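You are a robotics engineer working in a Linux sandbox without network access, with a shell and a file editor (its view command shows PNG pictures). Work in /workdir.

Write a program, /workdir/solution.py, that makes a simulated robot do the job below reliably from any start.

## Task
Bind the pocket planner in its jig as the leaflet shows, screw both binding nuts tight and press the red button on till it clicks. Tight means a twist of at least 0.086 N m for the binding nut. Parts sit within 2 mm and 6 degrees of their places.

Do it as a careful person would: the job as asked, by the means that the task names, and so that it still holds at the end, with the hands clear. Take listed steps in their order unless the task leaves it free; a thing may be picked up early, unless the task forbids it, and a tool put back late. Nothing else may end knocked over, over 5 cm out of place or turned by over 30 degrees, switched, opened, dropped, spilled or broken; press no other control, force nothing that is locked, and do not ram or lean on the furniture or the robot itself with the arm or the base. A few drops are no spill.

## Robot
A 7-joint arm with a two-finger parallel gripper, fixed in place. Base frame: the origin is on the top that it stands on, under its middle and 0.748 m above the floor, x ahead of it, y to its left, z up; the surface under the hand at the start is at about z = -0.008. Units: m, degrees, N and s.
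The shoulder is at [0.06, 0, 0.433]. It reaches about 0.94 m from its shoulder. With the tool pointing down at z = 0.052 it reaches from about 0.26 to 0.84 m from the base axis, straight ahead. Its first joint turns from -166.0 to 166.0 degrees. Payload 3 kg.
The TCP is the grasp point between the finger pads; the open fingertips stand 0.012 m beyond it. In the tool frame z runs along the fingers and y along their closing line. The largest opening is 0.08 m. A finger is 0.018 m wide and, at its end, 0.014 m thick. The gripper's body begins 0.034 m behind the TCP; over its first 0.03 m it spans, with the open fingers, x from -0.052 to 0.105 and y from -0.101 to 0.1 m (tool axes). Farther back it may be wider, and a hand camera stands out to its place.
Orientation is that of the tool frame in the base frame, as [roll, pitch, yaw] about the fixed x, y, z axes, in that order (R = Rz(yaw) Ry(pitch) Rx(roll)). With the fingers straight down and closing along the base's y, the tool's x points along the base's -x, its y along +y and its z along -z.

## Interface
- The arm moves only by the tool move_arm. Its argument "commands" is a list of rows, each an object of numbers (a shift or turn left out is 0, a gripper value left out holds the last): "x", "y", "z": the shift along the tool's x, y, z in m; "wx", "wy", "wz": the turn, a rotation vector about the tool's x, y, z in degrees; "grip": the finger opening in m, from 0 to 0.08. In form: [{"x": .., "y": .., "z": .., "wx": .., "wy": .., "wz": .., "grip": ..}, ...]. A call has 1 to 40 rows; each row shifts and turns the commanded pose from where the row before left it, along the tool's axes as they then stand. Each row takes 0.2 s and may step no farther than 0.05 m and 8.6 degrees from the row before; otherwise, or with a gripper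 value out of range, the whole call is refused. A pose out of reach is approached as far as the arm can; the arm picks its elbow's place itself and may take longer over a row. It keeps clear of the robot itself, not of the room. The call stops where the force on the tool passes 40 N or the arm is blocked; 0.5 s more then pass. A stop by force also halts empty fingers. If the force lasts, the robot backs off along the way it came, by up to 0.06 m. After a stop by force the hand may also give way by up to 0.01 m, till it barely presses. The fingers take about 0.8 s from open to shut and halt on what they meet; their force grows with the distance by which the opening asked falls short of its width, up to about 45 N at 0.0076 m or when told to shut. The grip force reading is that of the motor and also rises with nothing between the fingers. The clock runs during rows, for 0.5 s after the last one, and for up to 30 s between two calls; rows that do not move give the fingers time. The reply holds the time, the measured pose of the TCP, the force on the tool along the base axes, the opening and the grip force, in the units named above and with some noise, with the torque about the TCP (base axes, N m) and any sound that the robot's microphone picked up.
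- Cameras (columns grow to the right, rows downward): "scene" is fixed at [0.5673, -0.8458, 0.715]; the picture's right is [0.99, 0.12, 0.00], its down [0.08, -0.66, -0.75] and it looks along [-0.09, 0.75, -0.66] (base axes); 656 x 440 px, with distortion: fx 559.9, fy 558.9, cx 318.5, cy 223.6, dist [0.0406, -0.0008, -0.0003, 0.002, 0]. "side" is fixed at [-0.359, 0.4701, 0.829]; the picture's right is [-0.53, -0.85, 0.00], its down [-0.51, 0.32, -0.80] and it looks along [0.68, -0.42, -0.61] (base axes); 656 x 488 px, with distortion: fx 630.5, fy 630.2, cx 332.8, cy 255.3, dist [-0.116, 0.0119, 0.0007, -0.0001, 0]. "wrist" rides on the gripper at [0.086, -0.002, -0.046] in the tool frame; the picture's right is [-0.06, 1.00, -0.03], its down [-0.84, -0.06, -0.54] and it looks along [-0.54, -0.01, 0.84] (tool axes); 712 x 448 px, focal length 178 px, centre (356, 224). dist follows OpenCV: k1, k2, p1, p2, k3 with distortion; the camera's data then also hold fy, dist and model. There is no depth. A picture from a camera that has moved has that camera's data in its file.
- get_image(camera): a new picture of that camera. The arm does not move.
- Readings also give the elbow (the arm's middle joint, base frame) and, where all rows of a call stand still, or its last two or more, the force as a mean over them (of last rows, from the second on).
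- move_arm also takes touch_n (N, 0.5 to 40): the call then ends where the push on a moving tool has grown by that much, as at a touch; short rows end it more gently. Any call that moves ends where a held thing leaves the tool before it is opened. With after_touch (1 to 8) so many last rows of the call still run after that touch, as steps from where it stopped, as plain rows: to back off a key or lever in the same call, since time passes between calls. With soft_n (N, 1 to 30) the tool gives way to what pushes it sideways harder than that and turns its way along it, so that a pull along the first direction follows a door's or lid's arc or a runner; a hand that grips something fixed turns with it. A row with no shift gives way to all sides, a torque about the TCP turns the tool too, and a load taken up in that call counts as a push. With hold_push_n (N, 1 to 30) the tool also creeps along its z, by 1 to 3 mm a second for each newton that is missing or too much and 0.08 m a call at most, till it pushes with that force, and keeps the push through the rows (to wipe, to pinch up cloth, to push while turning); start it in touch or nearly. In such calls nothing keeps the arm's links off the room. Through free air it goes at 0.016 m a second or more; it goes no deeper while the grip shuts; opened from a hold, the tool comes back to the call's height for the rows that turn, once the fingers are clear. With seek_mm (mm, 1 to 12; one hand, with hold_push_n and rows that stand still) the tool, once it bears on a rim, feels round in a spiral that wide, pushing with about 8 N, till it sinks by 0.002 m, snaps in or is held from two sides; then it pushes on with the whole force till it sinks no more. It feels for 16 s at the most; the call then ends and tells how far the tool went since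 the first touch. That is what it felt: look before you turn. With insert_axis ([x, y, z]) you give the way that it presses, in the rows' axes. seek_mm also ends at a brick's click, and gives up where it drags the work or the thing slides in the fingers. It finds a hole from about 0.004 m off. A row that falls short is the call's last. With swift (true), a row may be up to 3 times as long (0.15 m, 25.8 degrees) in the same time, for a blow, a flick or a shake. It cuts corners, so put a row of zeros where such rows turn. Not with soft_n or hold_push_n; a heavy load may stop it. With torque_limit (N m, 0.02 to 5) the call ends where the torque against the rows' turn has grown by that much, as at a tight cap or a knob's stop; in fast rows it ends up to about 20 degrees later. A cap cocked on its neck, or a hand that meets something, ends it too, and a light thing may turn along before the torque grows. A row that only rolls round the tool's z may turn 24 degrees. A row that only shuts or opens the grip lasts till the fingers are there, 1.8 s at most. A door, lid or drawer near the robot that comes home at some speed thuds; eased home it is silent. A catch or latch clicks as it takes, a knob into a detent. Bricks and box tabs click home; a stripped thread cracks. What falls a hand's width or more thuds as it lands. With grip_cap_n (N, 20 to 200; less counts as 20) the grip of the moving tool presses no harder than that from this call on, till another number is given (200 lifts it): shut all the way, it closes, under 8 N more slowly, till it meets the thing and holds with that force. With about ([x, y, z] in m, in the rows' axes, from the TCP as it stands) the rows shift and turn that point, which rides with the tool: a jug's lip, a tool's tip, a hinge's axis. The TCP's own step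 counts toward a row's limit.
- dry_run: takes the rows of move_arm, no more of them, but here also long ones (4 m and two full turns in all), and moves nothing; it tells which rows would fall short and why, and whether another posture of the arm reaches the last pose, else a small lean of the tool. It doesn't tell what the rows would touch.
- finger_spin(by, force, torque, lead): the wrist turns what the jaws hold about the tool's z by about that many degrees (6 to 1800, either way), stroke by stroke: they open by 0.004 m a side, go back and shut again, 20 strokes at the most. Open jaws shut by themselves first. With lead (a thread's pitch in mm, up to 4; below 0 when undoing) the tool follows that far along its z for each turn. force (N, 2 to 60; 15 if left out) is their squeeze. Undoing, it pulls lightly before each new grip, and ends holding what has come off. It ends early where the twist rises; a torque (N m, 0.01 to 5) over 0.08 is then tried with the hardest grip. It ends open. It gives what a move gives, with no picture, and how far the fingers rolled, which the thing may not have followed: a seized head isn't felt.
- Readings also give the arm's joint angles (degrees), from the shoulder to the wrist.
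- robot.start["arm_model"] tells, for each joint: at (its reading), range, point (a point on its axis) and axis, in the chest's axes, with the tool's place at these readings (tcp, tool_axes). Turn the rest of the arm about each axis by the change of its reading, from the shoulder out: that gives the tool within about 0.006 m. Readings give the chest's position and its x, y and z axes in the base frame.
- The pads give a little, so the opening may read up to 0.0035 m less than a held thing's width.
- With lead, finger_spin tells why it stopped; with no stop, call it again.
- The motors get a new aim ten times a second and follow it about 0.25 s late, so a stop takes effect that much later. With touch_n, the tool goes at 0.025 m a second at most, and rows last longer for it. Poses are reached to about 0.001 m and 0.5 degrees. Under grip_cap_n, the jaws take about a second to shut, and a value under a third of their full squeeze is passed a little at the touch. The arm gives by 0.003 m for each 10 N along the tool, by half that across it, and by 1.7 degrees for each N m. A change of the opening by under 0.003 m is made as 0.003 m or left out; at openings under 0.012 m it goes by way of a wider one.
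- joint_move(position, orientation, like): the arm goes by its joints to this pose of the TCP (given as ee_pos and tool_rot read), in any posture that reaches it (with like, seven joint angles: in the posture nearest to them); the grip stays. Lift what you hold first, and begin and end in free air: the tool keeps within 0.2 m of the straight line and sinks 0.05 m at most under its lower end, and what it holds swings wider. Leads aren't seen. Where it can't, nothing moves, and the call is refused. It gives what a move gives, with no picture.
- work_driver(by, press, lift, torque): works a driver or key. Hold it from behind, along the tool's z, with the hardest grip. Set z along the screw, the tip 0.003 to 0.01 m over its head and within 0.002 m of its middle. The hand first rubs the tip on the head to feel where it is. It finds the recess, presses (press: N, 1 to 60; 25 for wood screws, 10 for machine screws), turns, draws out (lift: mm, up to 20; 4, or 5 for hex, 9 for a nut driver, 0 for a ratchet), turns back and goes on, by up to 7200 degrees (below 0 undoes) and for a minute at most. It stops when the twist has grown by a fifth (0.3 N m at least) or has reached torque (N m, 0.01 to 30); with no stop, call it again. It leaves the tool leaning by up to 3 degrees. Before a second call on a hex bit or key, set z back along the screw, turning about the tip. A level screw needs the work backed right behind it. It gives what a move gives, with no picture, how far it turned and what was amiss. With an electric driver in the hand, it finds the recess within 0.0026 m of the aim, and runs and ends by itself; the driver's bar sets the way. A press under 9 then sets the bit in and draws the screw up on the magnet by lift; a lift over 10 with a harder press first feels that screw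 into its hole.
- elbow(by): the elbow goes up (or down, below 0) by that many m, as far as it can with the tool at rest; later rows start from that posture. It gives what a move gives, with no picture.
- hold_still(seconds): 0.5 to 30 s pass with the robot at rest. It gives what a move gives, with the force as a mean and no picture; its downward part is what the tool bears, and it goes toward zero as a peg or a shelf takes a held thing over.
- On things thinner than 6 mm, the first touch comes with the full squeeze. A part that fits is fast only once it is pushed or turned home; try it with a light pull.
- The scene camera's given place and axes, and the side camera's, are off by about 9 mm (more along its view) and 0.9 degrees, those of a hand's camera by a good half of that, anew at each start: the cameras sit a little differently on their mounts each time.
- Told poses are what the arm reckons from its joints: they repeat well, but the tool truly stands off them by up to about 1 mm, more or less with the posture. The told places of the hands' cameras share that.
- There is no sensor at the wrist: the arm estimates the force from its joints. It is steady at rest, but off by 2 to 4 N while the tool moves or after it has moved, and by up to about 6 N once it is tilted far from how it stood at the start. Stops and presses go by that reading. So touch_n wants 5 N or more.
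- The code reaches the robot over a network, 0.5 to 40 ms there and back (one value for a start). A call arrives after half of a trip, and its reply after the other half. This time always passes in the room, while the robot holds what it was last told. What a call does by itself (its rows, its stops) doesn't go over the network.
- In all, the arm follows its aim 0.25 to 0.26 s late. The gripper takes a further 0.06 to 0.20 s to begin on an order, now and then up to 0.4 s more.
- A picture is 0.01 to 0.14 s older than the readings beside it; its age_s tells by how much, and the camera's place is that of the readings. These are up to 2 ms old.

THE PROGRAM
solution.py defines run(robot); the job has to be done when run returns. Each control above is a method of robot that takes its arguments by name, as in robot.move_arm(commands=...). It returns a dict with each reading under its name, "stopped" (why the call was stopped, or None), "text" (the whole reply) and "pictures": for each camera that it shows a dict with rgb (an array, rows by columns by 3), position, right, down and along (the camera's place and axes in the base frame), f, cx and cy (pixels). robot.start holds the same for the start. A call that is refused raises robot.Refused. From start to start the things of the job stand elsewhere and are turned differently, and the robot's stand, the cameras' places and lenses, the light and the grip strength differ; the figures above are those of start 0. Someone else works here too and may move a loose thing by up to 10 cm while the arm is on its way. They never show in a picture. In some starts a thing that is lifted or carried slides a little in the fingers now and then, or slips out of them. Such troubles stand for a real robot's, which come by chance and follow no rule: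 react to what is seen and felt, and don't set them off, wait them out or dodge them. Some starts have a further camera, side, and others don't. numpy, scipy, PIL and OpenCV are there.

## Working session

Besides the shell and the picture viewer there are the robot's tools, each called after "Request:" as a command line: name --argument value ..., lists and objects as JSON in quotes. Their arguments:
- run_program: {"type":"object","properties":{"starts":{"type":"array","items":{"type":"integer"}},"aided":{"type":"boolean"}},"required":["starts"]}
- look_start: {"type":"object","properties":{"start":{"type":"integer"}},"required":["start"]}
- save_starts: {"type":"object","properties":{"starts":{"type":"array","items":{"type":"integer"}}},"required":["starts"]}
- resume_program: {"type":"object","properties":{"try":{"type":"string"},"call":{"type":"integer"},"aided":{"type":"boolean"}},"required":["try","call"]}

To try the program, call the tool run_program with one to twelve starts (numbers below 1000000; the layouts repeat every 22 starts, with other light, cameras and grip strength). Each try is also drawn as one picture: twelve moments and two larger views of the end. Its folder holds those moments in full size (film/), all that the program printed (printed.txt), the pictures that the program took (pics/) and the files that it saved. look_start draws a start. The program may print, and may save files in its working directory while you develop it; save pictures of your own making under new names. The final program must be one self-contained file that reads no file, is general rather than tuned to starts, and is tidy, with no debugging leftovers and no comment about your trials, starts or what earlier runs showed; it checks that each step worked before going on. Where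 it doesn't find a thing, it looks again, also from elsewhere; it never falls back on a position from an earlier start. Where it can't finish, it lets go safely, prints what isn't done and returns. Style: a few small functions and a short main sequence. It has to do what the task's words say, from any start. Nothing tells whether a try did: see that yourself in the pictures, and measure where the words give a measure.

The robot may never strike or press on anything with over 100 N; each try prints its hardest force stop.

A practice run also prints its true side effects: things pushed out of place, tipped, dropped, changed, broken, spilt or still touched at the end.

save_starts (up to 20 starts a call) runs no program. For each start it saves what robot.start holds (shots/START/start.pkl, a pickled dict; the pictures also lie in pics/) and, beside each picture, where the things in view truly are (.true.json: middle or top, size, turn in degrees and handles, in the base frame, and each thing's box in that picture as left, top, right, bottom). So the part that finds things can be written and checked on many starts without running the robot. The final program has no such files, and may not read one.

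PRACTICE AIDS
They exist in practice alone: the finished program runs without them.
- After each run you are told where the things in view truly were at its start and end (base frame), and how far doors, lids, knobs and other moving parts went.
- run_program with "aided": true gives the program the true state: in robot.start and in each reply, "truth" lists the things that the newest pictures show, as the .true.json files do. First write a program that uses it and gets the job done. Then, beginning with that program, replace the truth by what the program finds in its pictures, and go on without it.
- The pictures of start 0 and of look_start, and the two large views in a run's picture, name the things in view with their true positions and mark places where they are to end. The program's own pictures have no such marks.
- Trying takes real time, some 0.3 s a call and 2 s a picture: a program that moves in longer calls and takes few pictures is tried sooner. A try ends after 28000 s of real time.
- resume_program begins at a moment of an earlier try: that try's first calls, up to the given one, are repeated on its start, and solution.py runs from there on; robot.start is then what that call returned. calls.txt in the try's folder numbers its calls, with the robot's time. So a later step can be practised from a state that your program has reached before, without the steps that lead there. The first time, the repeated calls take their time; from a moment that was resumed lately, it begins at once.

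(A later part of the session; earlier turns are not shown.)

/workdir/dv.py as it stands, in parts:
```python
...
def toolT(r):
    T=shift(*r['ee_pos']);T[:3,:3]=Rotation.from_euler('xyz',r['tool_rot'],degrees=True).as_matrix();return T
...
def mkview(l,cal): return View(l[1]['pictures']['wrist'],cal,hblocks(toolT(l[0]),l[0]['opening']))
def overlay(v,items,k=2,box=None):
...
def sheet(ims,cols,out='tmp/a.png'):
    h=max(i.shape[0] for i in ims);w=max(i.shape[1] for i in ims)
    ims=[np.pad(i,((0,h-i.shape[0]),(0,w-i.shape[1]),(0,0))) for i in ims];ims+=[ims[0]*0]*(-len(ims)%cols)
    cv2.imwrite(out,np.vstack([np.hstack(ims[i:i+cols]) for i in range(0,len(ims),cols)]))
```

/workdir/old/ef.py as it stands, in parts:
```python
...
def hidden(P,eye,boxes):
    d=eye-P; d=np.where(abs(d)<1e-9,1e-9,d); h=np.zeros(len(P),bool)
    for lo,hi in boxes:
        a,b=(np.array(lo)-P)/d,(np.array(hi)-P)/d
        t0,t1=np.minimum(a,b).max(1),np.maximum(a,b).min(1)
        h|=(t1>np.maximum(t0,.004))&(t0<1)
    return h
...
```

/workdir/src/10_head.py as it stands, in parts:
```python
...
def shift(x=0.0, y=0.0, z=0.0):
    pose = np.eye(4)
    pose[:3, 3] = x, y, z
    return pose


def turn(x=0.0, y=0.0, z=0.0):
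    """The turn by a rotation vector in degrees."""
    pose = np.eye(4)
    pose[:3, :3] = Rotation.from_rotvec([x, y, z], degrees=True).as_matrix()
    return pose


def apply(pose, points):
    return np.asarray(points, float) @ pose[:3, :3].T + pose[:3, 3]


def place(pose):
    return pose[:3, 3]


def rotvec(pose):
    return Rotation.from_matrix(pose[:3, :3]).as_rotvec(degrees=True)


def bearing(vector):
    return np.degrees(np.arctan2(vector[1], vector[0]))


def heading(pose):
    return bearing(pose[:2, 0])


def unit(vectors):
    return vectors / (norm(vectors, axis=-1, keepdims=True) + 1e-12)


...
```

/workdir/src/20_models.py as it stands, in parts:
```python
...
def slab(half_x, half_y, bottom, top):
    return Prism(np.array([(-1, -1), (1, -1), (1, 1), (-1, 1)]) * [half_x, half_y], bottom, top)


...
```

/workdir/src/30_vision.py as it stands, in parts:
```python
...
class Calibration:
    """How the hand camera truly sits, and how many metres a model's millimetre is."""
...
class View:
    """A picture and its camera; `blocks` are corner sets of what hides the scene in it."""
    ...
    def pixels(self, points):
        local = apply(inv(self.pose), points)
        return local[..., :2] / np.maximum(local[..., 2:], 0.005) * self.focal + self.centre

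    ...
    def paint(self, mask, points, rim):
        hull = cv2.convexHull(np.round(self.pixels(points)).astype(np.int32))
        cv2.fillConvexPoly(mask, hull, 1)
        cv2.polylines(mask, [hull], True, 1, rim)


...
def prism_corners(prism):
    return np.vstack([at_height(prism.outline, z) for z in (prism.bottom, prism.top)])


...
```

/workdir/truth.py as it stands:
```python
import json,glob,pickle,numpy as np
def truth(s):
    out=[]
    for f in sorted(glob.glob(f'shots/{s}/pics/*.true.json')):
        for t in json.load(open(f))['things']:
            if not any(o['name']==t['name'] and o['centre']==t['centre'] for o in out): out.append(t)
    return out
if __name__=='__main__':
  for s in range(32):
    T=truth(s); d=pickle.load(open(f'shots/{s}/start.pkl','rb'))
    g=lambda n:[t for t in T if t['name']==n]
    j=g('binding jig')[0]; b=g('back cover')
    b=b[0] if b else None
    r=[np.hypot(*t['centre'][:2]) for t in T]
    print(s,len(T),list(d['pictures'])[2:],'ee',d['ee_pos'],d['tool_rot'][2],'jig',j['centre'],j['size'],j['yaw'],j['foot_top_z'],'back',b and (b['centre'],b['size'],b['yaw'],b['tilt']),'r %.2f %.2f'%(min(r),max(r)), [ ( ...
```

View /workdir/tmp/a.png

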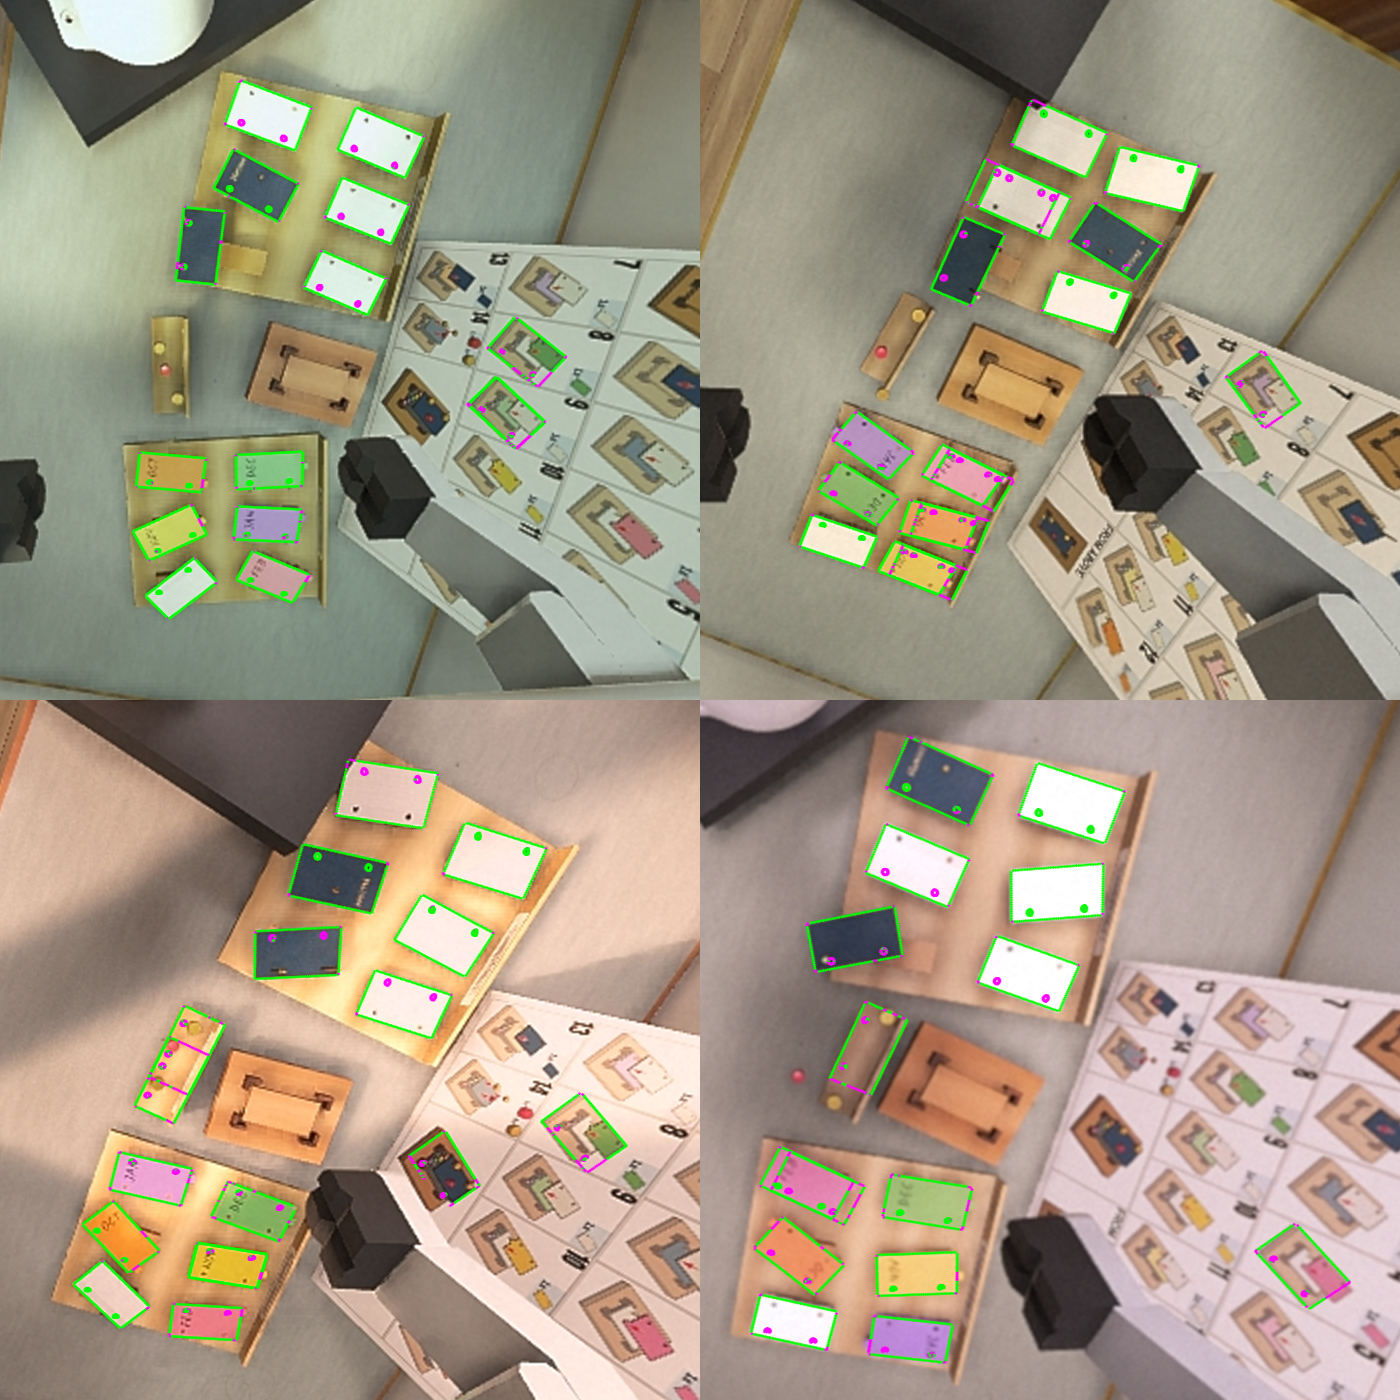

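```bash
cd /workdir && cat > t7.py <<'EOF'
from dv import *
from truth import truth
S=np.array([.06,0,.433])
def wrist(T):
    z=T[:3,2];d=place(T)-.207*z-S;a=d@z;b=norm(d-a*z)
    return np.hypot(a,b-.088)
for s in range(22):
    T=truth(s)
    for t in T:
        c=np.array(t['centre']);r=np.hypot(c[0]-.06,c[1]);az=bearing(c-S)
        ang=abs((t['yaw']+90-az+90)%180-90)
        if r>.755:
            best={}
            for off,lean,roll in product((0,.022,-.022,.04,-.04),range(-40,41,5),range(-24,25,2)):
                G=shift(*c)@turn(z=t['yaw']-90)@shift(off)@turn(x=180)@turn(y=lean)@turn(x=roll)@shift(z=-.007)
                if wrist(G)<.712:
                    k=abs(off)>.03;v=(abs(roll),abs(lean),abs(off))
                    if abs(lean)<=(40 if k else 20) and (k not in best or v<best[k]): best[k]=v
            print(s,t['name'],'FAR r %.3f ang %.0f'%(r,ang),best)
        if r<.235: print(s,t['name'],'near r %.3f az %.0f ang %.0f'%(r,az,ang),c[:2])
EOF
python t7.py
```

```text
0 page block FAR r 0.770 ang 53 {False: (0, 0, 0.022), True: (0, 0, 0.04)}
0 pink divider FAR r 0.779 ang 51 {False: (0, 0, 0.022), True: (0, 0, 0.04)}
0 page block near r 0.178 az 30 ang 9 [0.214 0.089]
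0 front cover near r 0.225 az 9 ang 23 [0.282 0.034]
1 back cover near r 0.218 az -20 ang 49 [ 0.264 -0.076]
1 page block near r 0.192 az 29 ang 1 [0.227 0.094]
1 orange divider FAR r 0.756 ang 45 {False: (0, 0, 0), True: (0, 0, 0.04)}
1 front cover near r 0.212 az 6 ang 30 [0.271 0.021]
2 page block near r 0.234 az -55 ang 46 [ 0.193 -0.192]
2 purple divider near r 0.180 az -11 ang 4 [ 0.237 -0.035]
2 green divider near r 0.193 az -34 ang 24 [ 0.219 -0.109]
4 page block FAR r 0.788 ang 76 {False: (4, 5, 0.022), True: (2, 10, 0.04)}
4 yellow divider FAR r 0.833 ang 63 {False: (16, 20, 0.022), True: (10, 30, 0.04)}
4 orange divider FAR r 0.759 ang 69 {False: (0, 0, 0), True: (0, 0, 0.04)}
5 page block FAR r 0.778 ang 77 {False: (0, 10, 0.022), True: (0, 5, 0.04)}
5 page block near r 0.196 az -31 ang 40 [ 0.228 -0.101]
5 orange divider FAR r 0.806 ang 81 {False: (12, 0, 0.022), True: (12, 0, 0.04)}
6 page block near r 0.154 az 7 ang 17 [0.213 0.018]
6 purple divider near r 0.232 az 55 ang 56 [0.192 0.191]
6 green divider near r 0.179 az 37 ang 45 [0.203 0.108]
7 page block near r 0.174 az 18 ang 32 [0.225 0.055]
7 page block near r 0.229 az 2 ang 42 [0.289 0.006]
7 orange divider FAR r 0.772 ang 89 {False: (2, 0, 0), True: (2, 0, 0.04)}
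8 back cover near r 0.200 az -24 ang 22 [ 0.243 -0.081]
8 page block near r 0.185 az 6 ang 4 [0.244 0.018]
8 front cover near r 0.216 az 25 ang 17 [0.255 0.092]
8 binding nut near r 0.225 az -66 ang 60 [ 0.152 -0.205]
9 pink divider FAR r 0.766 ang 78 {False: (0, 0, 0), True: (0, 0, 0.04)}
10 pink divider FAR r 0.809 ang 61 {False: (4, 20, 0.022), True: (0, 25, 0.04)}
10 page block FAR r 0.756 ang 48 {False: (0, 0, 0), True: (0, 0, 0.04)}
11 green divider near r 0.196 az -55 ang 11 [ 0.173 -0.16 ]
11 page block near r 0.224 az -77 ang 16 [ 0.112 -0.218]
11 yellow divider near r 0.212 az -31 ang 18 [ 0.243 -0.108]
12 page block FAR r 0.790 ang 63 {False: (0, 10, 0.022), True: (0, 5, 0.04)}
12 page block near r 0.193 az 48 ang 57 [0.19  0.142]
12 yellow divider FAR r 0.821 ang 84 {False: (18, 0, 0.022), True: (18, 0, 0.04)}
13 page block FAR r 0.770 ang 84 {False: (0, 0, 0.022), True: (0, 0, 0.04)}
13 page block near r 0.206 az 57 ang 23 [0.172 0.173]
13 yellow divider FAR r 0.802 ang 71 {False: (6, 15, 0.022), True: (4, 20, 0.04)}
14 yellow divider FAR r 0.789 ang 37 {False: (0, 5, 0.022), True: (0, 0, 0.04)}
15 green divider FAR r 0.782 ang 77 {False: (0, 20, 0.022), True: (0, 10, 0.04)}
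15 page block near r 0.215 az 35 ang 1 [0.236 0.123]
17 purple divider FAR r 0.766 ang 71 {False: (0, 0, 0), True: (0, 0, 0.04)}
17 page block near r 0.232 az 10 ang 24 [0.288 0.041]
17 front cover near r 0.197 az 33 ang 0 [0.226 0.107]
18 page block near r 0.222 az 58 ang 23 [0.176 0.189]
18 page block FAR r 0.792 ang 77 {False: (4, 10, 0.022), True: (4, 5, 0.04)}
18 orange divider FAR r 0.782 ang 89 {False: (4, 0, 0), True: (4, 0, 0.04)}
19 orange divider FAR r 0.770 ang 35 {False: (0, 0, 0.022), True: (0, 0, 0.04)}
20 purple divider near r 0.193 az 11 ang 10 [0.249 0.037]
20 green divider near r 0.196 az 36 ang 19 [0.219 0.114]
20 page block near r 0.217 az -12 ang 46 [ 0.272 -0.046]
21 page block FAR r 0.767 ang 64 {False: (0, 0, 0), True: (0, 0, 0.04)}
21 green divider near r 0.221 az 20 ang 23 [0.268 0.075]
21 page block near r 0.200 az -3 ang 1 [ 0.26 -0.01]
```

```bash
cd /workdir && cat > src/40_arm.py <<'EOF'
# ---------------------------------------------------------------- moving

SHOULDER = np.array([0.06, 0, 0.433])
DOWN = turn(x=180)
FINGERTIP = 0.012


def hand_at(position, yaw, lean=0.0):
    """The tool pointing down with its camera toward `yaw`; a positive lean raises the camera."""
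    return shift(*position) @ turn(z=yaw) @ DOWN @ turn(y=lean)


def raised(pose, height):
    return shift(z=height) @ pose


def azimuth(pose):
    return bearing(place(pose) - SHOULDER)


def finger_blocks(opening):
    section = [(0, FINGERTIP), (0.014, FINGERTIP), (0, -0.04), (0.028, -0.04)]
    return [[(x, side * (opening / 2 + y), z) for x in (-0.0095, 0.0095) for y, z in section] for side in (1, -1)]


class Arm:
    """The robot's controls, worked by poses in the base frame."""

    def __init__(self, robot):
        self.robot, self.reply, self.calibration = robot, robot.start, Calibration()
        self.aim = self.pose

    @property
    def pose(self):
        angles = Rotation.from_euler("xyz", self.reply["tool_rot"], degrees=True)
        return shift(*self.reply["ee_pos"]) @ turn(*angles.as_rotvec(degrees=True))

    def rows(self, goals, step, twist=8):
        """Rows along straight lines through the goals, turning the way that the wrist has room."""
        path, wrist = [self.aim], self.reply["joint angles"][6]
        for goal in goals:
            start = path[-1]
            spin = (heading(goal) - heading(start) + 180) % 360 - 180
            wrist += azimuth(goal) - azimuth(start)
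            if not -225 < wrist - spin < 135 and abs(spin) > 10:
                spin += 360 * np.sign(wrist - spin)
            wrist -= spin
            way, rest = place(goal) - place(start), rotvec(inv(turn(z=spin) @ start) @ goal)
            count = int(max(norm(way) / step, (abs(spin) + norm(rest)) / twist)) + 1
            path += [shift(*place(start) + t * way) @ turn(z=t * spin) @ shift(*-place(start)) @ start
                     @ turn(*t * rest) for t in np.arange(1, count + 1) / count]
        steps = [inv(a) @ b for a, b in zip(path, path[1:])]
        return [dict(zip(("x", "y", "z", "wx", "wy", "wz"), map(float, [*place(s), *rotvec(s)]))) for s in steps]

    def move(self, *goals, step=0.04, rest=0, **options):
        """Go through the goals; false if something stopped the tool on its way."""
        rows = self.rows(goals, step) + [{"x": 0}] * rest
        for first in range(0, len(rows), 40):
            self.reply = self.robot.move_arm(commands=rows[first:first + 40], **options)
            if self.reply["stopped"]:
                self.aim = self.pose
                return False
        self.aim = goals[-1]
        return True

    def reaches(self, *goals):
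        return "fall short" not in self.robot.dry_run(commands=self.rows(goals, 0.2, 30))["text"]

    def grip(self, opening, force=20):
        self.reply = self.robot.move_arm(commands=[{"grip": float(np.clip(opening, 0, 0.08))}], grip_cap_n=force)
        return self.reply["opening"]

    def look(self):
        """A picture from the hand camera."""
        palm = list(product((-0.03, 0.02), (-0.1, 0.1), (-0.033, -0.04)))
        blocks = [apply(self.pose, block) for block in finger_blocks(self.reply["opening"]) + [palm]]
        return View(self.robot.get_image(camera="wrist")["pictures"]["wrist"], self.calibration, blocks)


EOF
cat > logwrap.py <<'EOF'


# ---- development logging (not part of the final program)
import pickle as _pk, traceback as _tb
np.set_printoptions(suppress=True, linewidth=200, precision=2)
_LOG, _TXT = [], []
def say(*a):
    _TXT.append('[%d] ' % len(_LOG) + ' '.join('%.4g' % x if isinstance(x, float) else str(x) for x in a))
class _Spy:
    def __init__(s, r):
        s.r, s.start, s.Refused = r, r.start, r.Refused
        _LOG.append(('start', {}, r.start))
    def __getattr__(s, n):
        def f(**k):
            o = getattr(s.r, n)(**k); _LOG.append((n, k, o))
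            if o.get('stopped'): say('   STOP', n, o['stopped'][:150], o.get('ft_force'))
            if 'sound' in o['text'].lower(): say('   SOUND', [l for l in o['text'].splitlines() if 'sound' in l.lower()])
            return o
        return f
def truth_now(name, near=(0, 0, 0)):
    for n, k, o in reversed(_LOG):
        c = [t for t in o.get('truth') or [] if t['name'] == name]
        if c: return min(c, key=lambda t: norm(np.array(t['centre']) - near))
_run = run
def run(robot):
    _LOG.clear(); _TXT.clear()
    try: _run(_Spy(robot))
    except Exception: say(_tb.format_exc()); print(_tb.format_exc()[-300:])
    open('log.txt', 'w').write('\n'.join(_TXT) + '\n'); _pk.dump(_LOG, open('log.pkl', 'wb'))
EOF
cat > e1.py <<'EOF'
def tpose(t,model):
    P=shift(*t['centre'][:2],t['foot_top_z'][0])@turn(z=t['yaw'])
    return P@shift(y=.004) if model is DIVIDER else P
def err(a,b):
    d=inv(b)@a; return np.r_[place(d)*1e3,rotvec(d)]
def settle(arm,goal):
    off=np.zeros(3)
    for i in range(4):
        arm.move(shift(*off)@raised(goal,.008),shift(*off)@goal,rest=2)
        e=place(arm.pose)-place(goal); say('    settle',err(arm.pose,goal))
        if norm(e[:2])<.0004: break
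        off[:2]-=.6*e[:2]
def run(robot):
    arm=Arm(robot);cal=arm.calibration
    j=truth_now('binding jig');J=shift(*j['centre'][:2],j['foot_top_z'][1]-.005)@turn(z=j['yaw'])
    cal.mm=(j['size'][0]+j['size'][1])/280
    if apply(inv(J),truth_now('cover button')['centre'])[1]>0: J=J@turn(z=180)
    y0=heading(J)-90
    arm.move(raised(arm.aim,.4-arm.aim[2,3]),hand_at(place(J)+[0,0,.36],y0));arm.grip(0)
    vs=[]
    for h,dy,ln in((.2,0,25),(.1,-80,0),(.1,80,0),(.05,0,0)):
        arm.move(hand_at(place(J)+[0,0,h],y0+dy,ln),rest=2);vs.append(arm.look())
    j2=truth_now('binding jig')
    if j2['centre']!=j['centre']: say('jig moved');return
    arm.move(hand_at(place(J)+[0,0,.025],y0));arm.move(hand_at(place(J)+[0,0,.002],y0),step=.002,touch_n=5)
    say(arm.reply['text']);say('touch',arm.pose[2,3]*1e3-12,J[2,3]*1e3)
    J[2,3]=arm.pose[2,3]-.012
    for k in(14,6,3): f=fit(vs,JIG,J,rise=0,tilt=.2,reach=k,calibrate=True);J=f.pose
    say('cal',cal.mm*1e3,j['size'],place(cal.mount)*1e3,rotvec(cal.mount),f.body,f.detail)
    arm.move(raised(arm.aim,.09));arm.grip(.08)
    level=0;mm=cal.mm;seat=J
    names=['back cover']+sum([['page block',c+' divider'] for c in 'pink purple green yellow orange'.split()],[])+['front cover']
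    pages=sorted([t for t in robot.start['truth'] if t['name']=='page block'],key=lambda t:t['centre'][0])
    say(len(pages))
    for n in names:
        M={'back cover':BACK,'page block':PAGE,'front cover':FRONT}.get(n,DIVIDER);th=M[0].top
        t=pages.pop() if M is PAGE else truth_now(n);P=tpose(t,M)
        for off,lean,flip in [(0,0,0),(.022,0,0),(-.022,0,0),(-.022,15,0),(-.022,15,180),(-.022,25,0),(-.022,25,180)]:
            G=turn(z=flip-90)@shift(off,0,th/2*mm)@DOWN@turn(y=lean)@shift(z=-.008)
            if arm.reaches(raised(P@G,.1),P@G): break
        say('==',n,off,lean,flip)
        arm.move(raised(P@G,.1),raised(P@G,.05),rest=2);v=arm.look()
        f=fit([v],M,P,tilt=5,reach=8);say('  pre',err(f.pose,P),f.body,f.detail);P=f.pose
        if f.body<.6: return
        arm.move(raised(P@G,.02));arm.move(P@G,step=.004,touch_n=8);w=arm.grip(0);say('  open',w)
        Hd=inv(arm.pose)@P
        tgt=seat@shift(z=level*mm)
        look=raised(seat@G,POST_TOP*mm+.045);look=shift(*-.058*unit(look[:3,0]*[1,1,0]))@look
        arm.move(raised(P@G,.1),look,rest=2);v=arm.look()
        f=fit([v],M,arm.pose@Hd,tilt=5,reach=6);say('  hand',err(inv(arm.pose)@f.pose,Hd),f.body,f.detail);Hd=inv(arm.pose)@f.pose
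        for pr in [slab(28,59,0,th)]+M: v.paint(v.hidden,apply(f.pose,prism_corners(pr)*mm),5)
        st=[slab(30,59,0,level)] if level else []
        for pr in st: 
            h0=v.hidden.copy();v.paint(v.hidden,apply(J,prism_corners(pr)*mm),3)
        f=fit([v],JIG,J,rise=0,reach=6);say('  jig',err(f.pose,J),f.body,f.detail);seat=f.pose@inv(J)@seat;J=f.pose
        if level:
            v.hidden=h0;f=fit([v],[rod(p,2.5,level,41.5) for p in POSTS],seat,rise=0,reach=2);say('  posts',err(f.pose,J),f.body,f.detail);seat=f.pose
        top=POST_TOP if level else 5
        settle(arm,seat@shift(z=top*mm+.004)@inv(Hd))
        ok=arm.move(raised(arm.aim,-(top-level)*mm-.0035),step=.002,touch_n=6,rest=1);say('  in',ok,err(arm.pose@Hd,J@shift(z=level*mm)),arm.reply['ft_force'])
        v=arm.look();f=fit([v],M,arm.pose@Hd,tilt=5,reach=6);say('  seen',err(f.pose,J@shift(z=level*mm)),f.body,f.detail)
        if err(arm.pose@Hd,J@shift(z=level*mm))[2]>8: return
        arm.grip(.08);arm.move(raised(arm.aim,.05),rest=2);v=arm.look()
        f=fit([v],M,J@shift(z=level*mm),tilt=5,reach=4);say('  after',err(f.pose,J@shift(z=level*mm)),f.body,f.detail,truth_now(n,place(J)))
        level+=th
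        f=fit([v],[rod(p,2.5,level,41.5) for p in POSTS],seat,rise=0,reach=2);say('  posts',err(f.pose,J),f.body,f.detail)
        arm.move(raised(arm.aim,.04))
EOF
cat src/[0-4]*.py e1.py logwrap.py > solution.py
```

```text
(no output)
```

Request:
run_program --starts '[15]' --aided true

```text
start 15: the program ran to its end; ended at 73 s after 43 calls; force stops 0; side effects: pl block2 is still touched; picture: runs/006_start15/film.png
truly, at the start (base frame, m): binding jig middle [0.535, -0.038, 0.017], turned -42.0 degrees; back cover middle [0.349, -0.036, 0.038], turned 126.0 degrees; page block middle [0.34, 0.224, 0.018], turned 121.0 degrees; pink divider middle [0.628, -0.329, 0.017], turned 151.0 degrees; page block middle [0.408, 0.155, 0.018], turned 150.0 degrees; purple divider middle [0.552, -0.272, 0.017], turned 120.0 degrees; page block middle [0.699, -0.378, 0.018], turned 136.0 degrees; green divider middle [0.794, -0.269, 0.017], turned -7.0 degrees; page block middle [0.236, 0.123, 0.018], turned 126.0 degrees; yellow divider middle [0.712, -0.208, 0.017], turned -23.0 degrees; page block middle [0.475, 0.079, 0.018], turned 147.0 degrees; orange divider middle [0.648, -0.154, 0.017], turned -36.0 degrees; front cover middle [0.296, 0.049, 0.02], turned 134.0 degrees; binding nut middle [0.372, -0.132, 0.013], turned -25.0 degrees; binding nut middle [0.418, -0.204, 0.013], turned 103.0 degrees; cover button middle [0.395, -0.161, 0.012], turned -90.0 degrees
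truly, at the end (base frame, m): binding jig middle [0.535, -0.038, 0.017], turned -42.0 degrees; back cover middle [0.536, -0.038, 0.051], turned -42.0 degrees; page block middle [0.34, 0.224, 0.018], turned 121.0 degrees; pink divider middle [0.628, -0.329, 0.017], turned 151.0 degrees; page block middle [0.408, 0.155, 0.018], turned 150.0 degrees; purple divider middle [0.552, -0.272, 0.017], turned 120.0 degrees; page block middle [0.536, -0.038, 0.065], turned -42.0 degrees; green divider middle [0.794, -0.269, 0.017], turned -7.0 degrees; page block middle [0.236, 0.123, 0.018], turned 126.0 degrees; yellow divider middle [0.712, -0.208, 0.017], turned -23.0 degrees; page block middle [0.475, 0.079, 0.018], turned 147.0 degrees; orange divider middle [0.648, -0.154, 0.017], turned -36.0 degrees; front cover middle [0.296, 0.049, 0.02], turned 134.0 degrees; binding nut middle [0.372, -0.132, 0.013], turned -25.0 degrees; binding nut middle [0.418, -0.204, 0.013], turned 103.0 degrees; cover button middle [0.395, -0.161, 0.012], turned -90.0 degrees
```

```bash
cd /workdir && cat runs/006_start15/log.txt
```

```text
[13]    STOP move_arm stopped in row 10: the force on the tool changed by as much as was asked; the commanded pose now lies on the row's line, as far along as the tool got [-0.5, 1.1, 0.8]
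[13] clock: 22.3
ee_pos: [0.5348, -0.0384, 0.0408]
tool_rot: [179.9, 0.0, -132.1]
ft_force: [-0.5, 1.1, 0.8]
wrist_torque: [-0.23, 0.06, 0.07]
opening: 0.0
gripper_force: 0.0
joint angles: [5.5, 40.7, -5.2, 132.6, 27.2, 7.6, -73.4]
elbow: [0.328, 0.0179, 0.6191]
joints allow a turn about the tool's z of: [220.0, -200.0]
chest position: [-0.0001, 0.0001, 0.4331]
chest axes: [[1.0, 0.0, 0.0], [0.0, 1.0, 0.0], [0.0, 0.0, 1.0]]
stopped in row 10: the force on the tool changed by as much as was asked; the commanded pose now lies on the row's line, as far along as the tool got
[13] touch 28.8 29
[13] cal 1.042 [0.125, 0.167, 0.034] [2.32 0.59 1.06] [ 0.25 -0.52  0.21] 0.9579 0.8718
[15] 5
[16] == back cover 0 0 0
[18]   pre [-0.32  0.22  1.24  0.22  0.3   0.29] 0.9717 0.6783
[21]   open 0.0575
[23]   hand [-0.24 -0.06  0.08 -0.33 -0.21  0.  ] 0.8839 0.8689
[23]   jig [-0.26 -0.07  0.    0.   -0.    0.08] 1 0.8389
[24]     settle [ 0.27 -0.34 -0.41  0.29  0.15  0.19]
[25]     settle [-0.06 -0.71 -0.51  0.29  0.15  0.19]
[26]     settle [-0.3  -0.23 -0.41  0.29  0.15  0.19]
[27]   in True [ 0.35  0.34  1.62 -0.16 -0.29 -0.19] [1.2, 1.4, -0.1]
[28]   seen [ 0.69 -0.02  1.4  -0.2  -0.19 -0.2 ] 0.8 0.8571
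[31]   after [ 0.51  0.12  0.38 -0.01  0.09 -0.19] 0.9811 0.6923 {'name': 'back cover', 'centre': [0.536, -0.038, 0.051], 'size': [0.059, 0.105, 0.044], 'yaw': -42.0, 'tilt': 0, 'foot_top_z': [0.029, 0.073]}
[31]   posts [ 0.49  0.44  0.   -0.    0.   -0.19] 0.6338 0.7639
[33] == page block 0 0 0
[35]   pre [-0.26 -0.24  1.52 -0.24 -0.16  0.34] 1 0.8525
[38]   open 0.0575
[40]   hand [-0.38 -0.72 -0.41  0.22  0.37 -0.17] 0.9333 0.9818
[40]   jig [-0.07 -0.35 -0.    0.   -0.    0.02] 1 0.65
[40]   posts [ 0.96  0.61  0.    0.   -0.    0.48] 0.3 0.6087
[41]     settle [ 0.47 -0.19 -0.33  0.26 -0.13  0.11]
[42]     settle [ 0.19 -0.2  -0.13  0.26 -0.13  0.11]
[43]    STOP move_arm stopped in row 9: the force on the tool changed by as much as was asked; the commanded pose now lies on the row's line, as far along as the tool got [0.8, 0.6, 0.1]
[43]   in False [ 1.49  0.45 31.68  0.13 -0.26  0.38] [0.8, 0.6, 0.1]
[44]   seen [ 1.51  0.39 31.87 -1.47  0.02  0.36] 0.8824 0.6111
```

```bash
cd /workdir && cat >> dv.py <<'EOF'
def load(run):
    return pickle.load(open(glob.glob(f'/workdir/runs/{run}*')[0]+'/log.pkl','rb'))
def lastpose(L,i):
    while 'ee_pos' not in L[i][2] or L[i][0]=='dry_run': i-=1
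    return L[i][2]
def lview(L,i,cal):
    while L[i][0]!='get_image': i-=1
    v=mkview((lastpose(L,i),L[i][2]),cal);v.tool=toolT(lastpose(L,i));return v
def err(a,b):
    d=inv(b)@a; return np.r_[place(d)*1e3,rotvec(d)].round(2)
EOF
cat > t8.py <<'EOF'
from dv import *
L=load('006_');cal=Calibration();cal.mm=.001042;cal.mount=shift(.00232,.00059,.00106)@turn(.25,-.52,.21)
J=shift(.535,-.038,.0288)@turn(z=-42);ims=[]
for i in (30,39):
    v=lview(L,i,cal);J=fit([v],JIG,J,rise=0).pose
    f=fit([v],BACK,J,rise=0,reach=3);print(err(f.pose,J),f[1:])
    im=overlay(v,[(BACK,f.pose)],6)
    ims+=[cv2.getRectSubPix(im,(700,600),tuple(np.round(v.pixels(apply(f.pose,np.array([*p,25])*cal.mm))*6)+.5)) for p in POSTS]
ims+=[lview(L,i,cal).rgb[:,:700,::-1] for i in (39,43)]
sheet(ims,2)
EOF
python t8.py
```

```text
[ 0.34  0.36  0.    0.    0.   -0.12] (np.float64(0.9716981132075472), np.float64(0.7062937062937062))
[ 0.36  0.4   0.    0.    0.   -0.24] (np.float64(0.9369369369369369), np.float64(0.5602836879432624))
```

View /workdir/tmp/a.png

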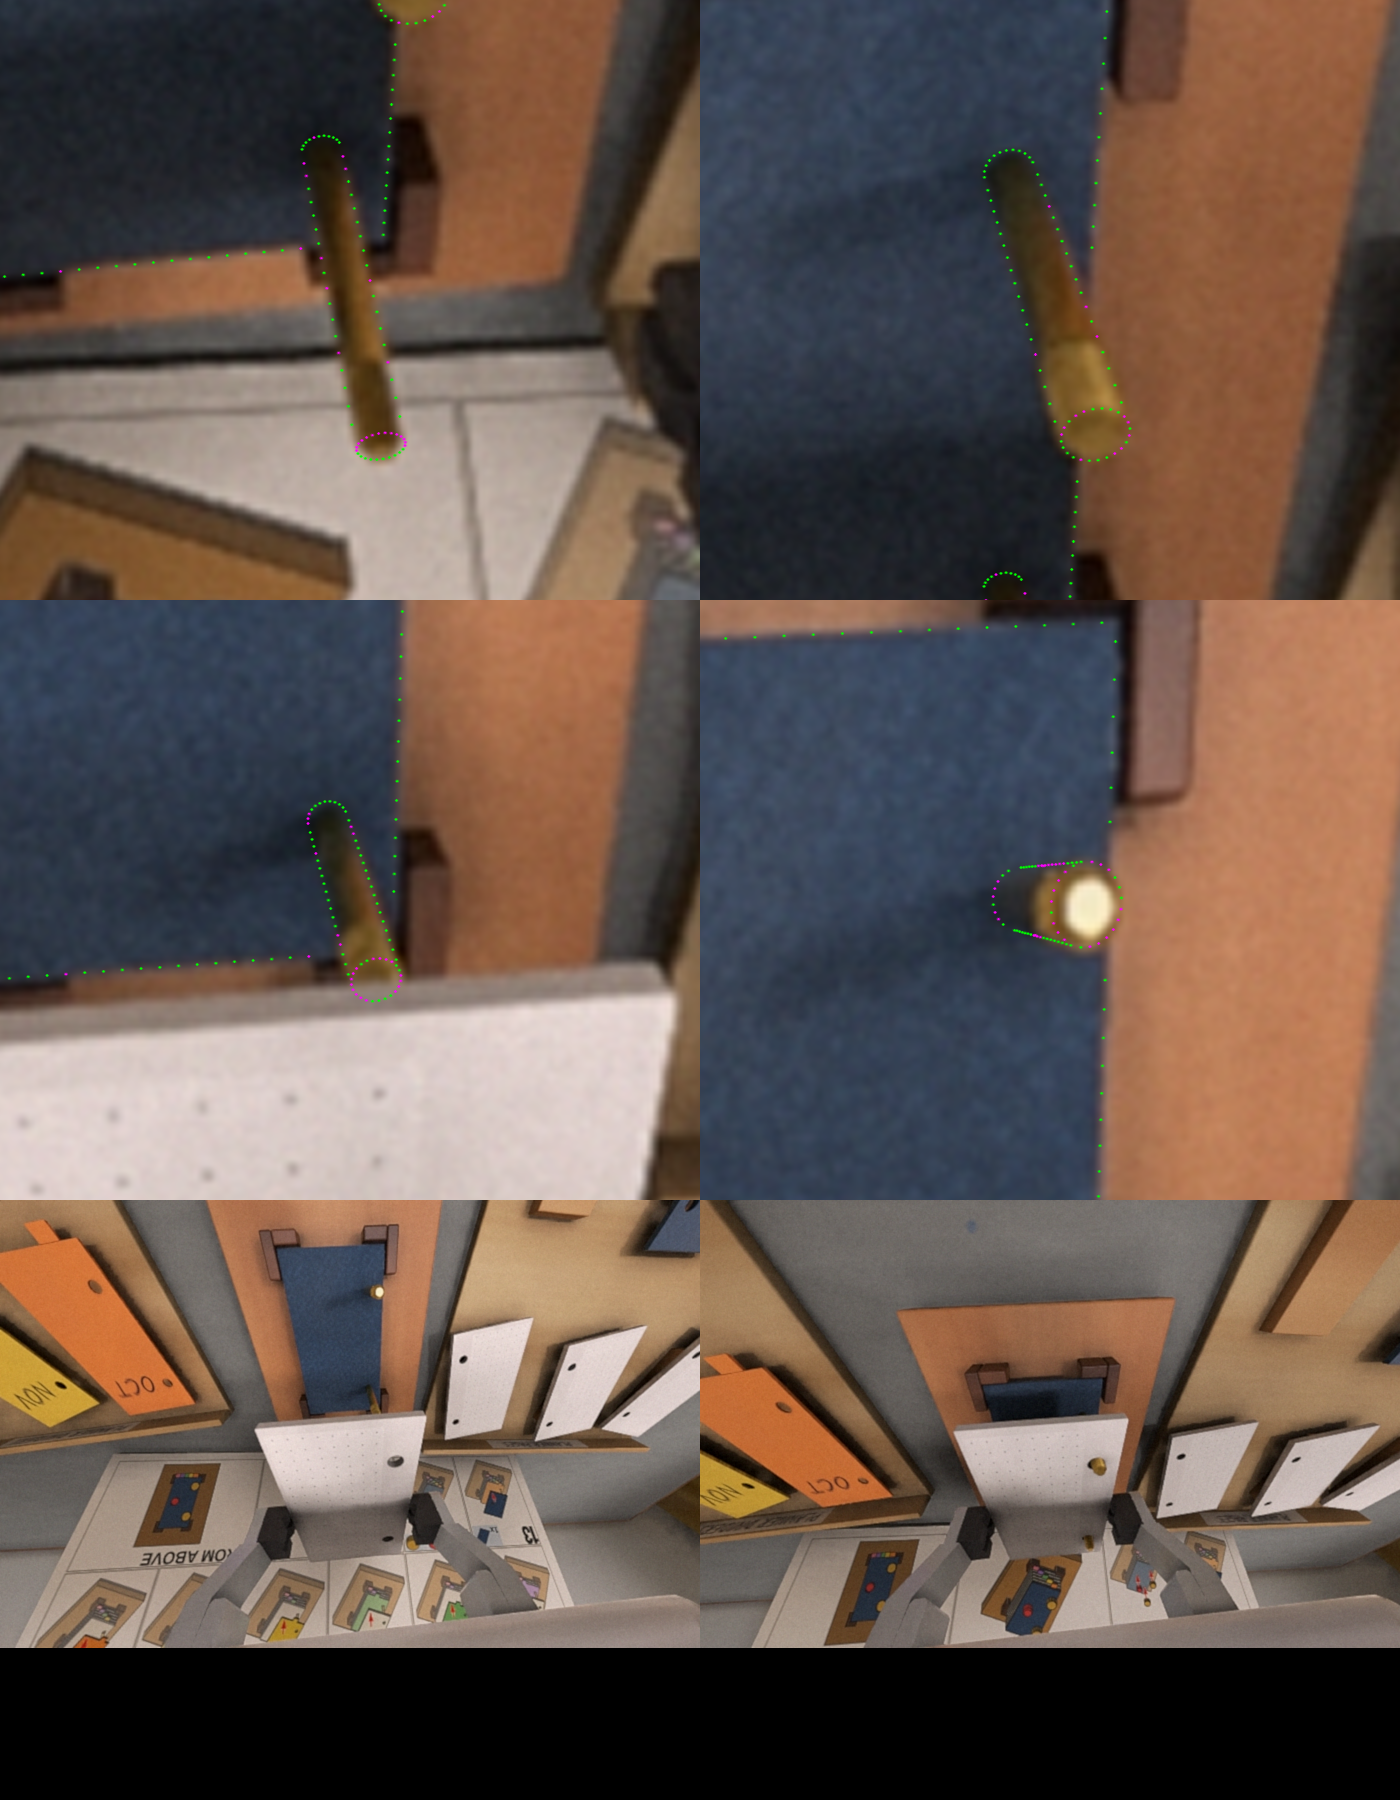

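```bash
cd /workdir && python - <<'EOF'
s=open('e1.py').read()
s=s.replace("""say('  posts',err(f.pose,J),f.body,f.detail);seat=f.pose""","""say('  posts',err(f.pose,J),f.body,f.detail)""")
s=s.replace("""        ok=arm.move(raised(arm.aim,-(top-level)*mm-.0035),step=.002,touch_n=6,rest=1);say('  in',ok,err(arm.pose@Hd,J@shift(z=level*mm)),arm.reply['ft_force'])
""","""        goal=raised(arm.aim,-(top-level)*mm-.0035)
        for i in range(3):
            ok=arm.move(goal,step=.002,touch_n=6,rest=1);e=err(arm.pose@Hd,seat@shift(z=level*mm));say('  in',ok,e,arm.reply['ft_force'])
            if e[2]<3: break
            c=raised(goal,arm.pose[2,3]-goal[2,3]+.003)
            arm.move(c,*[shift(.0015*np.cos(a),.0015*np.sin(a))@c for a in np.arange(9)*np.pi/4],c)
""")
s=s.replace("""        level+=th
""","""        if not level: seat=fit([v],M,f.pose,rise=0).pose;J=fit([v],JIG,J,rise=0).pose;d=err(seat,J);seat=J@shift(*d[:2]/1e3)@turn(z=d[5]);say('  seat',d)
        level+=th
""").replace("f.detail,truth_now(n,place(J)))","f.detail,[truth_now(n,place(J))[k] for k in('centre','yaw','tilt','foot_top_z')])")
open('e1.py','w').write(s)
EOF
cat src/[0-4]*.py e1.py logwrap.py > solution.py
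```

```text
(no output)
```

Request:
run_program --starts '[15]' --aided true

```text
start 15: the program ran to its end; ended at 19 s after 10 calls; force stops 0; side effects: none; picture: runs/007_start15/film.png
truly, at the start (base frame, m): binding jig middle [0.535, -0.038, 0.017], turned -42.0 degrees; back cover middle [0.349, -0.036, 0.038], turned 126.0 degrees; page block middle [0.34, 0.224, 0.018], turned 121.0 degrees; pink divider middle [0.628, -0.329, 0.017], turned 151.0 degrees; page block middle [0.408, 0.155, 0.018], turned 150.0 degrees; purple divider middle [0.552, -0.272, 0.017], turned 120.0 degrees; page block middle [0.699, -0.378, 0.018], turned 136.0 degrees; green divider middle [0.794, -0.269, 0.017], turned -7.0 degrees; page block middle [0.236, 0.123, 0.018], turned 126.0 degrees; yellow divider middle [0.712, -0.208, 0.017], turned -23.0 degrees; page block middle [0.475, 0.079, 0.018], turned 147.0 degrees; orange divider middle [0.648, -0.154, 0.017], turned -36.0 degrees; front cover middle [0.296, 0.049, 0.02], turned 134.0 degrees; binding nut middle [0.372, -0.132, 0.013], turned -25.0 degrees; binding nut middle [0.418, -0.204, 0.013], turned 103.0 degrees; cover button middle [0.395, -0.161, 0.012], turned -90.0 degrees
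truly, at the end (base frame, m): binding jig middle [0.484, -0.086, 0.017], turned -40.0 degrees; back cover middle [0.349, -0.036, 0.038], turned 126.0 degrees; page block middle [0.34, 0.224, 0.018], turned 121.0 degrees; pink divider middle [0.628, -0.329, 0.017], turned 151.0 degrees; page block middle [0.408, 0.155, 0.018], turned 150.0 degrees; purple divider middle [0.552, -0.272, 0.017], turned 120.0 degrees; page block middle [0.699, -0.378, 0.018], turned 136.0 degrees; green divider middle [0.794, -0.269, 0.017], turned -7.0 degrees; page block middle [0.236, 0.123, 0.018], turned 126.0 degrees; yellow divider middle [0.712, -0.208, 0.017], turned -23.0 degrees; page block middle [0.475, 0.079, 0.018], turned 147.0 degrees; orange divider middle [0.648, -0.154, 0.017], turned -36.0 degrees; front cover middle [0.296, 0.049, 0.02], turned 134.0 degrees; binding nut middle [0.372, -0.132, 0.013], turned -25.0 degrees; binding nut middle [0.418, -0.204, 0.013], turned 103.0 degrees; cover button middle [0.395, -0.161, 0.012], turned -90.0 degrees
```

```bash
cd /workdir && tail -n +16 runs/007_start15/log.txt | cut -c1-170 | grep -v "STOP\| pre \|open"
```

```text
(no output)
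```

```bash
cd /workdir && python - <<'EOF'
s=open('e1.py').read()
s=s.replace("""    vs=[]
    for h,dy,ln in((.2,0,25),(.1,-80,0),(.1,80,0),(.05,0,0)):
        arm.move(hand_at(place(J)+[0,0,h],y0+dy,ln),rest=2);vs.append(arm.look())
    j2=truth_now('binding jig')
    if j2['centre']!=j['centre']: say('jig moved');return
""","""    while 1:
        vs=[]
        for h,dy,ln in((.2,0,25),(.1,-80,0),(.1,80,0),(.05,0,0)):
            arm.move(hand_at(place(J)+[0,0,h],y0+dy,ln),rest=2);vs.append(arm.look())
        j2=truth_now('binding jig')
        if j2['centre']==j['centre']: break
        say('jig moved');J=shift(*np.subtract(j2['centre'],j['centre']))@J@turn(z=j2['yaw']-j['yaw']);j=j2
""").replace("say(arm.reply['text']);","")
open('e1.py','w').write(s)
EOF
cat src/[0-4]*.py e1.py logwrap.py > solution.py
```

```text
(no output)
```

Request:
run_program --starts '[15]' --aided true

```text
start 15: the program ran to its end; ended at 179 s after 103 calls; force stops 0; side effects: pl jan is still touched; picture: runs/008_start15/film.png
truly, at the start (base frame, m): binding jig middle [0.535, -0.038, 0.017], turned -42.0 degrees; back cover middle [0.349, -0.036, 0.038], turned 126.0 degrees; page block middle [0.34, 0.224, 0.018], turned 121.0 degrees; pink divider middle [0.628, -0.329, 0.017], turned 151.0 degrees; page block middle [0.408, 0.155, 0.018], turned 150.0 degrees; purple divider middle [0.552, -0.272, 0.017], turned 120.0 degrees; page block middle [0.699, -0.378, 0.018], turned 136.0 degrees; green divider middle [0.794, -0.269, 0.017], turned -7.0 degrees; page block middle [0.236, 0.123, 0.018], turned 126.0 degrees; yellow divider middle [0.712, -0.208, 0.017], turned -23.0 degrees; page block middle [0.475, 0.079, 0.018], turned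 147.0 degrees; orange divider middle [0.648, -0.154, 0.017], turned -36.0 degrees; front cover middle [0.296, 0.049, 0.02], turned 134.0 degrees; binding nut middle [0.372, -0.132, 0.013], turned -25.0 degrees; binding nut middle [0.418, -0.204, 0.013], turned 103.0 degrees; cover button middle [0.395, -0.161, 0.012], turned -90.0 degrees
truly, at the end (base frame, m): binding jig middle [0.535, -0.038, 0.017], turned -42.0 degrees; back cover middle [0.535, -0.039, 0.051], turned -42.0 degrees; page block middle [0.34, 0.224, 0.018], turned 121.0 degrees; pink divider middle [0.532, -0.041, 0.037], turned -42.0 degrees; page block middle [0.408, 0.155, 0.018], turned 150.0 degrees; purple divider middle [0.532, -0.042, 0.056], turned -43.0 degrees; page block middle [0.535, -0.039, 0.034], turned -42.0 degrees; green divider middle [0.794, -0.269, 0.017], turned -7.0 degrees; page block middle [0.236, 0.123, 0.018], turned 126.0 degrees; yellow divider middle [0.712, -0.208, 0.017], turned -23.0 degrees; page block middle [0.585, 0.026, 0.026], turned -47.0 degrees; orange divider middle [0.648, -0.154, 0.017], turned -36.0 degrees; front cover middle [0.296, 0.049, 0.02], turned 134.0 degrees; binding nut middle [0.372, -0.132, 0.013], turned -25.0 degrees; binding nut middle [0.418, -0.204, 0.013], turned 103.0 degrees; cover button middle [0.395, -0.161, 0.012], turned -90.0 degrees
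```

```bash
cd /workdir && cat runs/008_start15/log.txt | cut -c1-170 | grep -v "STOP\| pre \|open"
```

```text
[13] touch 28.8 29
[13] cal 1.04 [0.125, 0.167, 0.034] [2.34 0.53 1.34] [ 0.28 -0.5  -0.04] 0.9455 0.8688
[15] 5
[16] == back cover 0 0 0
[23]   hand [ 0.13  0.37 -0.07 -0.42 -0.42  0.02] 0.8571 0.8871
[23]   jig [-0.08  0.08  0.    0.   -0.    0.07] 1 0.8571
[24]     settle [ 0.47  0.72  0.08  0.   -0.04  0.26]
[25]     settle [-0.27 -0.1  -0.33  0.   -0.04  0.26]
[26]   in True [ 0.03  0.5   1.13  0.04 -0.   -0.26] [0.0, 1.9, 0.4]
[27]   seen [ 0.36  0.34  1.01 -0.09 -0.02 -0.24] 0.7589 0.8413
[30]   after [ 0.47  0.27  0.46 -0.09  0.01 -0.22] 0.9626 0.6434 [[0.536, -0.038, 0.051], -42.0, 0, [0.029, 0.073]]
[30]   seat [ 0.51  0.07  0.46 -0.09  0.01 -0.15]
[30]   posts [ 0.46  0.37  0.    0.   -0.   -0.12] 0.5915 0.7639
[32] == page block 0 0 0
[39]   hand [ 0.49 -0.32 -0.69  0.06 -0.29 -0.04] 0.9669 0.9818
[39]   jig [ 0.06 -0.4  -0.    0.   -0.    0.04] 1 0.8
[39]   posts [ 0.82  0.91  0.    0.   -0.    0.8 ] 0.4286 0.5362
[40]     settle [-0.3   0.36  0.69  0.09  0.2   0.34]
[41]     settle [0.18 0.6  0.59 0.09 0.2  0.34]
[42]     settle [-0.02  0.38  0.49  0.09  0.2   0.34]
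[43]   in False [ 0.71  0.59 31.88 -0.11 -0.09 -0.34] [1.3, 1.3, 1.3]
[45]   in False [ 0.88 -0.2  31.68 -0.11 -0.09  0.16] [0.4, 1.0, 0.0]
[47]   in True [-0.31  0.56  1.58  0.49  0.11  0.26] [0.1, 0.4, 3.4]
[48]   seen [0.36 0.85 1.68 0.74 0.06 0.15] 0.839 0.6727
[51]   after [-0.09  0.05  0.84 -0.44 -0.08  0.06] 0.918 0.6667 [[0.535, -0.038, 0.034], -42.0, 0, [0.032, 0.036]]
[51]   posts [ 0.54  0.34  0.    0.   -0.    0.09] 0.6716 0.7059
[53] == pink divider 0 0 0
[60]   hand [ 0.76 -0.07 -0.45 -0.04 -0.18  0.11] 0.9684 0.7917
[60]   jig [ 0.21 -0.11 -0.    0.   -0.    0.04] 1 0.6429
[60]   posts [ 1.24  0.8  -0.    0.   -0.    0.18] 0.45 0.7385
[61]     settle [ 1.03  1.81 -0.3  -0.13 -0.29 -0.12]
[62]     settle [-0.41  0.82 -0.4  -0.13 -0.29 -0.12]
[63]     settle [-0.07 -0.16  0.2  -0.13 -0.29 -0.12]
[64]   in False [0.28 0.2  2.91 0.29 0.13 0.12] [0.1, 0.5, 0.8]
[65]   seen [0.37 0.3  2.67 0.26 0.23 0.02] 0.8958 0.7708
[68]   after [-0.05 -0.56  0.96 -0.19  0.52 -0.53] 0.8115 0.7917 [[0.532, -0.041, 0.037], -42.0, 0, [0.036, 0.038]]
[68]   posts [-0.01 -0.45  0.    0.   -0.   -0.06] 0.6923 0.6769
[70] == page block 0 0 0
[77]   hand [-1.11  1.26 -1.96 -1.44  3.16  3.51] 0.3523 0.1935
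[77]   jig [-0.59  0.07  0.   -0.    0.   -0.16] 0.9886 0.9
[77]   posts [ 0.43  0.2   0.    0.   -0.    1.25] 0.7 0.4444
[78]     settle [-0.02  0.57  0.37  0.1   0.06 -0.06]
[79]     settle [-0.53 -0.08  0.02  0.1   0.06 -0.06]
[80]     settle [ 0.32  0.33 -0.12  0.1   0.06 -0.06]
[81]     settle [ 0.32  0.05 -0.01  0.1   0.06 -0.06]
[82]   in True [ 0.65  0.93  0.74 -0.06 -0.1   0.05] [0.1, 1.0, 1.6]
[83]   seen [ 0.7  -0.49 -2.02 -2.77  2.1   1.24] 0.4811 0.1613
[86]   after [-0.81 -1.34 -0.95  1.69  4.28  0.49] 0.8361 0.4138 [[0.535, -0.038, 0.034], -42.0, 0, [0.032, 0.036]]
[86]   posts [-0.14  0.01  0.    0.   -0.    0.26] 0.5902 0.7377
[88] == purple divider 0 0 0
[95]   hand [-0.31  0.04 -0.73 -0.   -0.5  -0.1 ] 0.9485 0.8125
[95]   jig [ 0.65  0.25 -0.    0.   -0.    0.17] 1 0.45
[95]   posts [-0.06  0.64  0.    0.   -0.    1.  ] 0.9 0.569
[96]     settle [-0.75 -0.24 -0.54 -0.01 -0.01  0.26]
[97]     settle [-0.19 -0.07 -0.14 -0.01 -0.01  0.26]
[98]   in False [-0.19  0.63 30.62  0.01  0.01 -0.26] [-0.2, -0.4, 1.5]
[100]   in False [ 0.3  -0.53 30.52  0.01  0.01  0.24] [-0.6, 0.5, 1.0]
[102]   in False [-0.43  0.09 11.23  0.41 -0.29  0.33] [-0.2, 0.9, -0.7]
[104]   seen [-0.08 -0.99 13.95  0.3   0.22 -0.68] 0.8866 0.6458
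```

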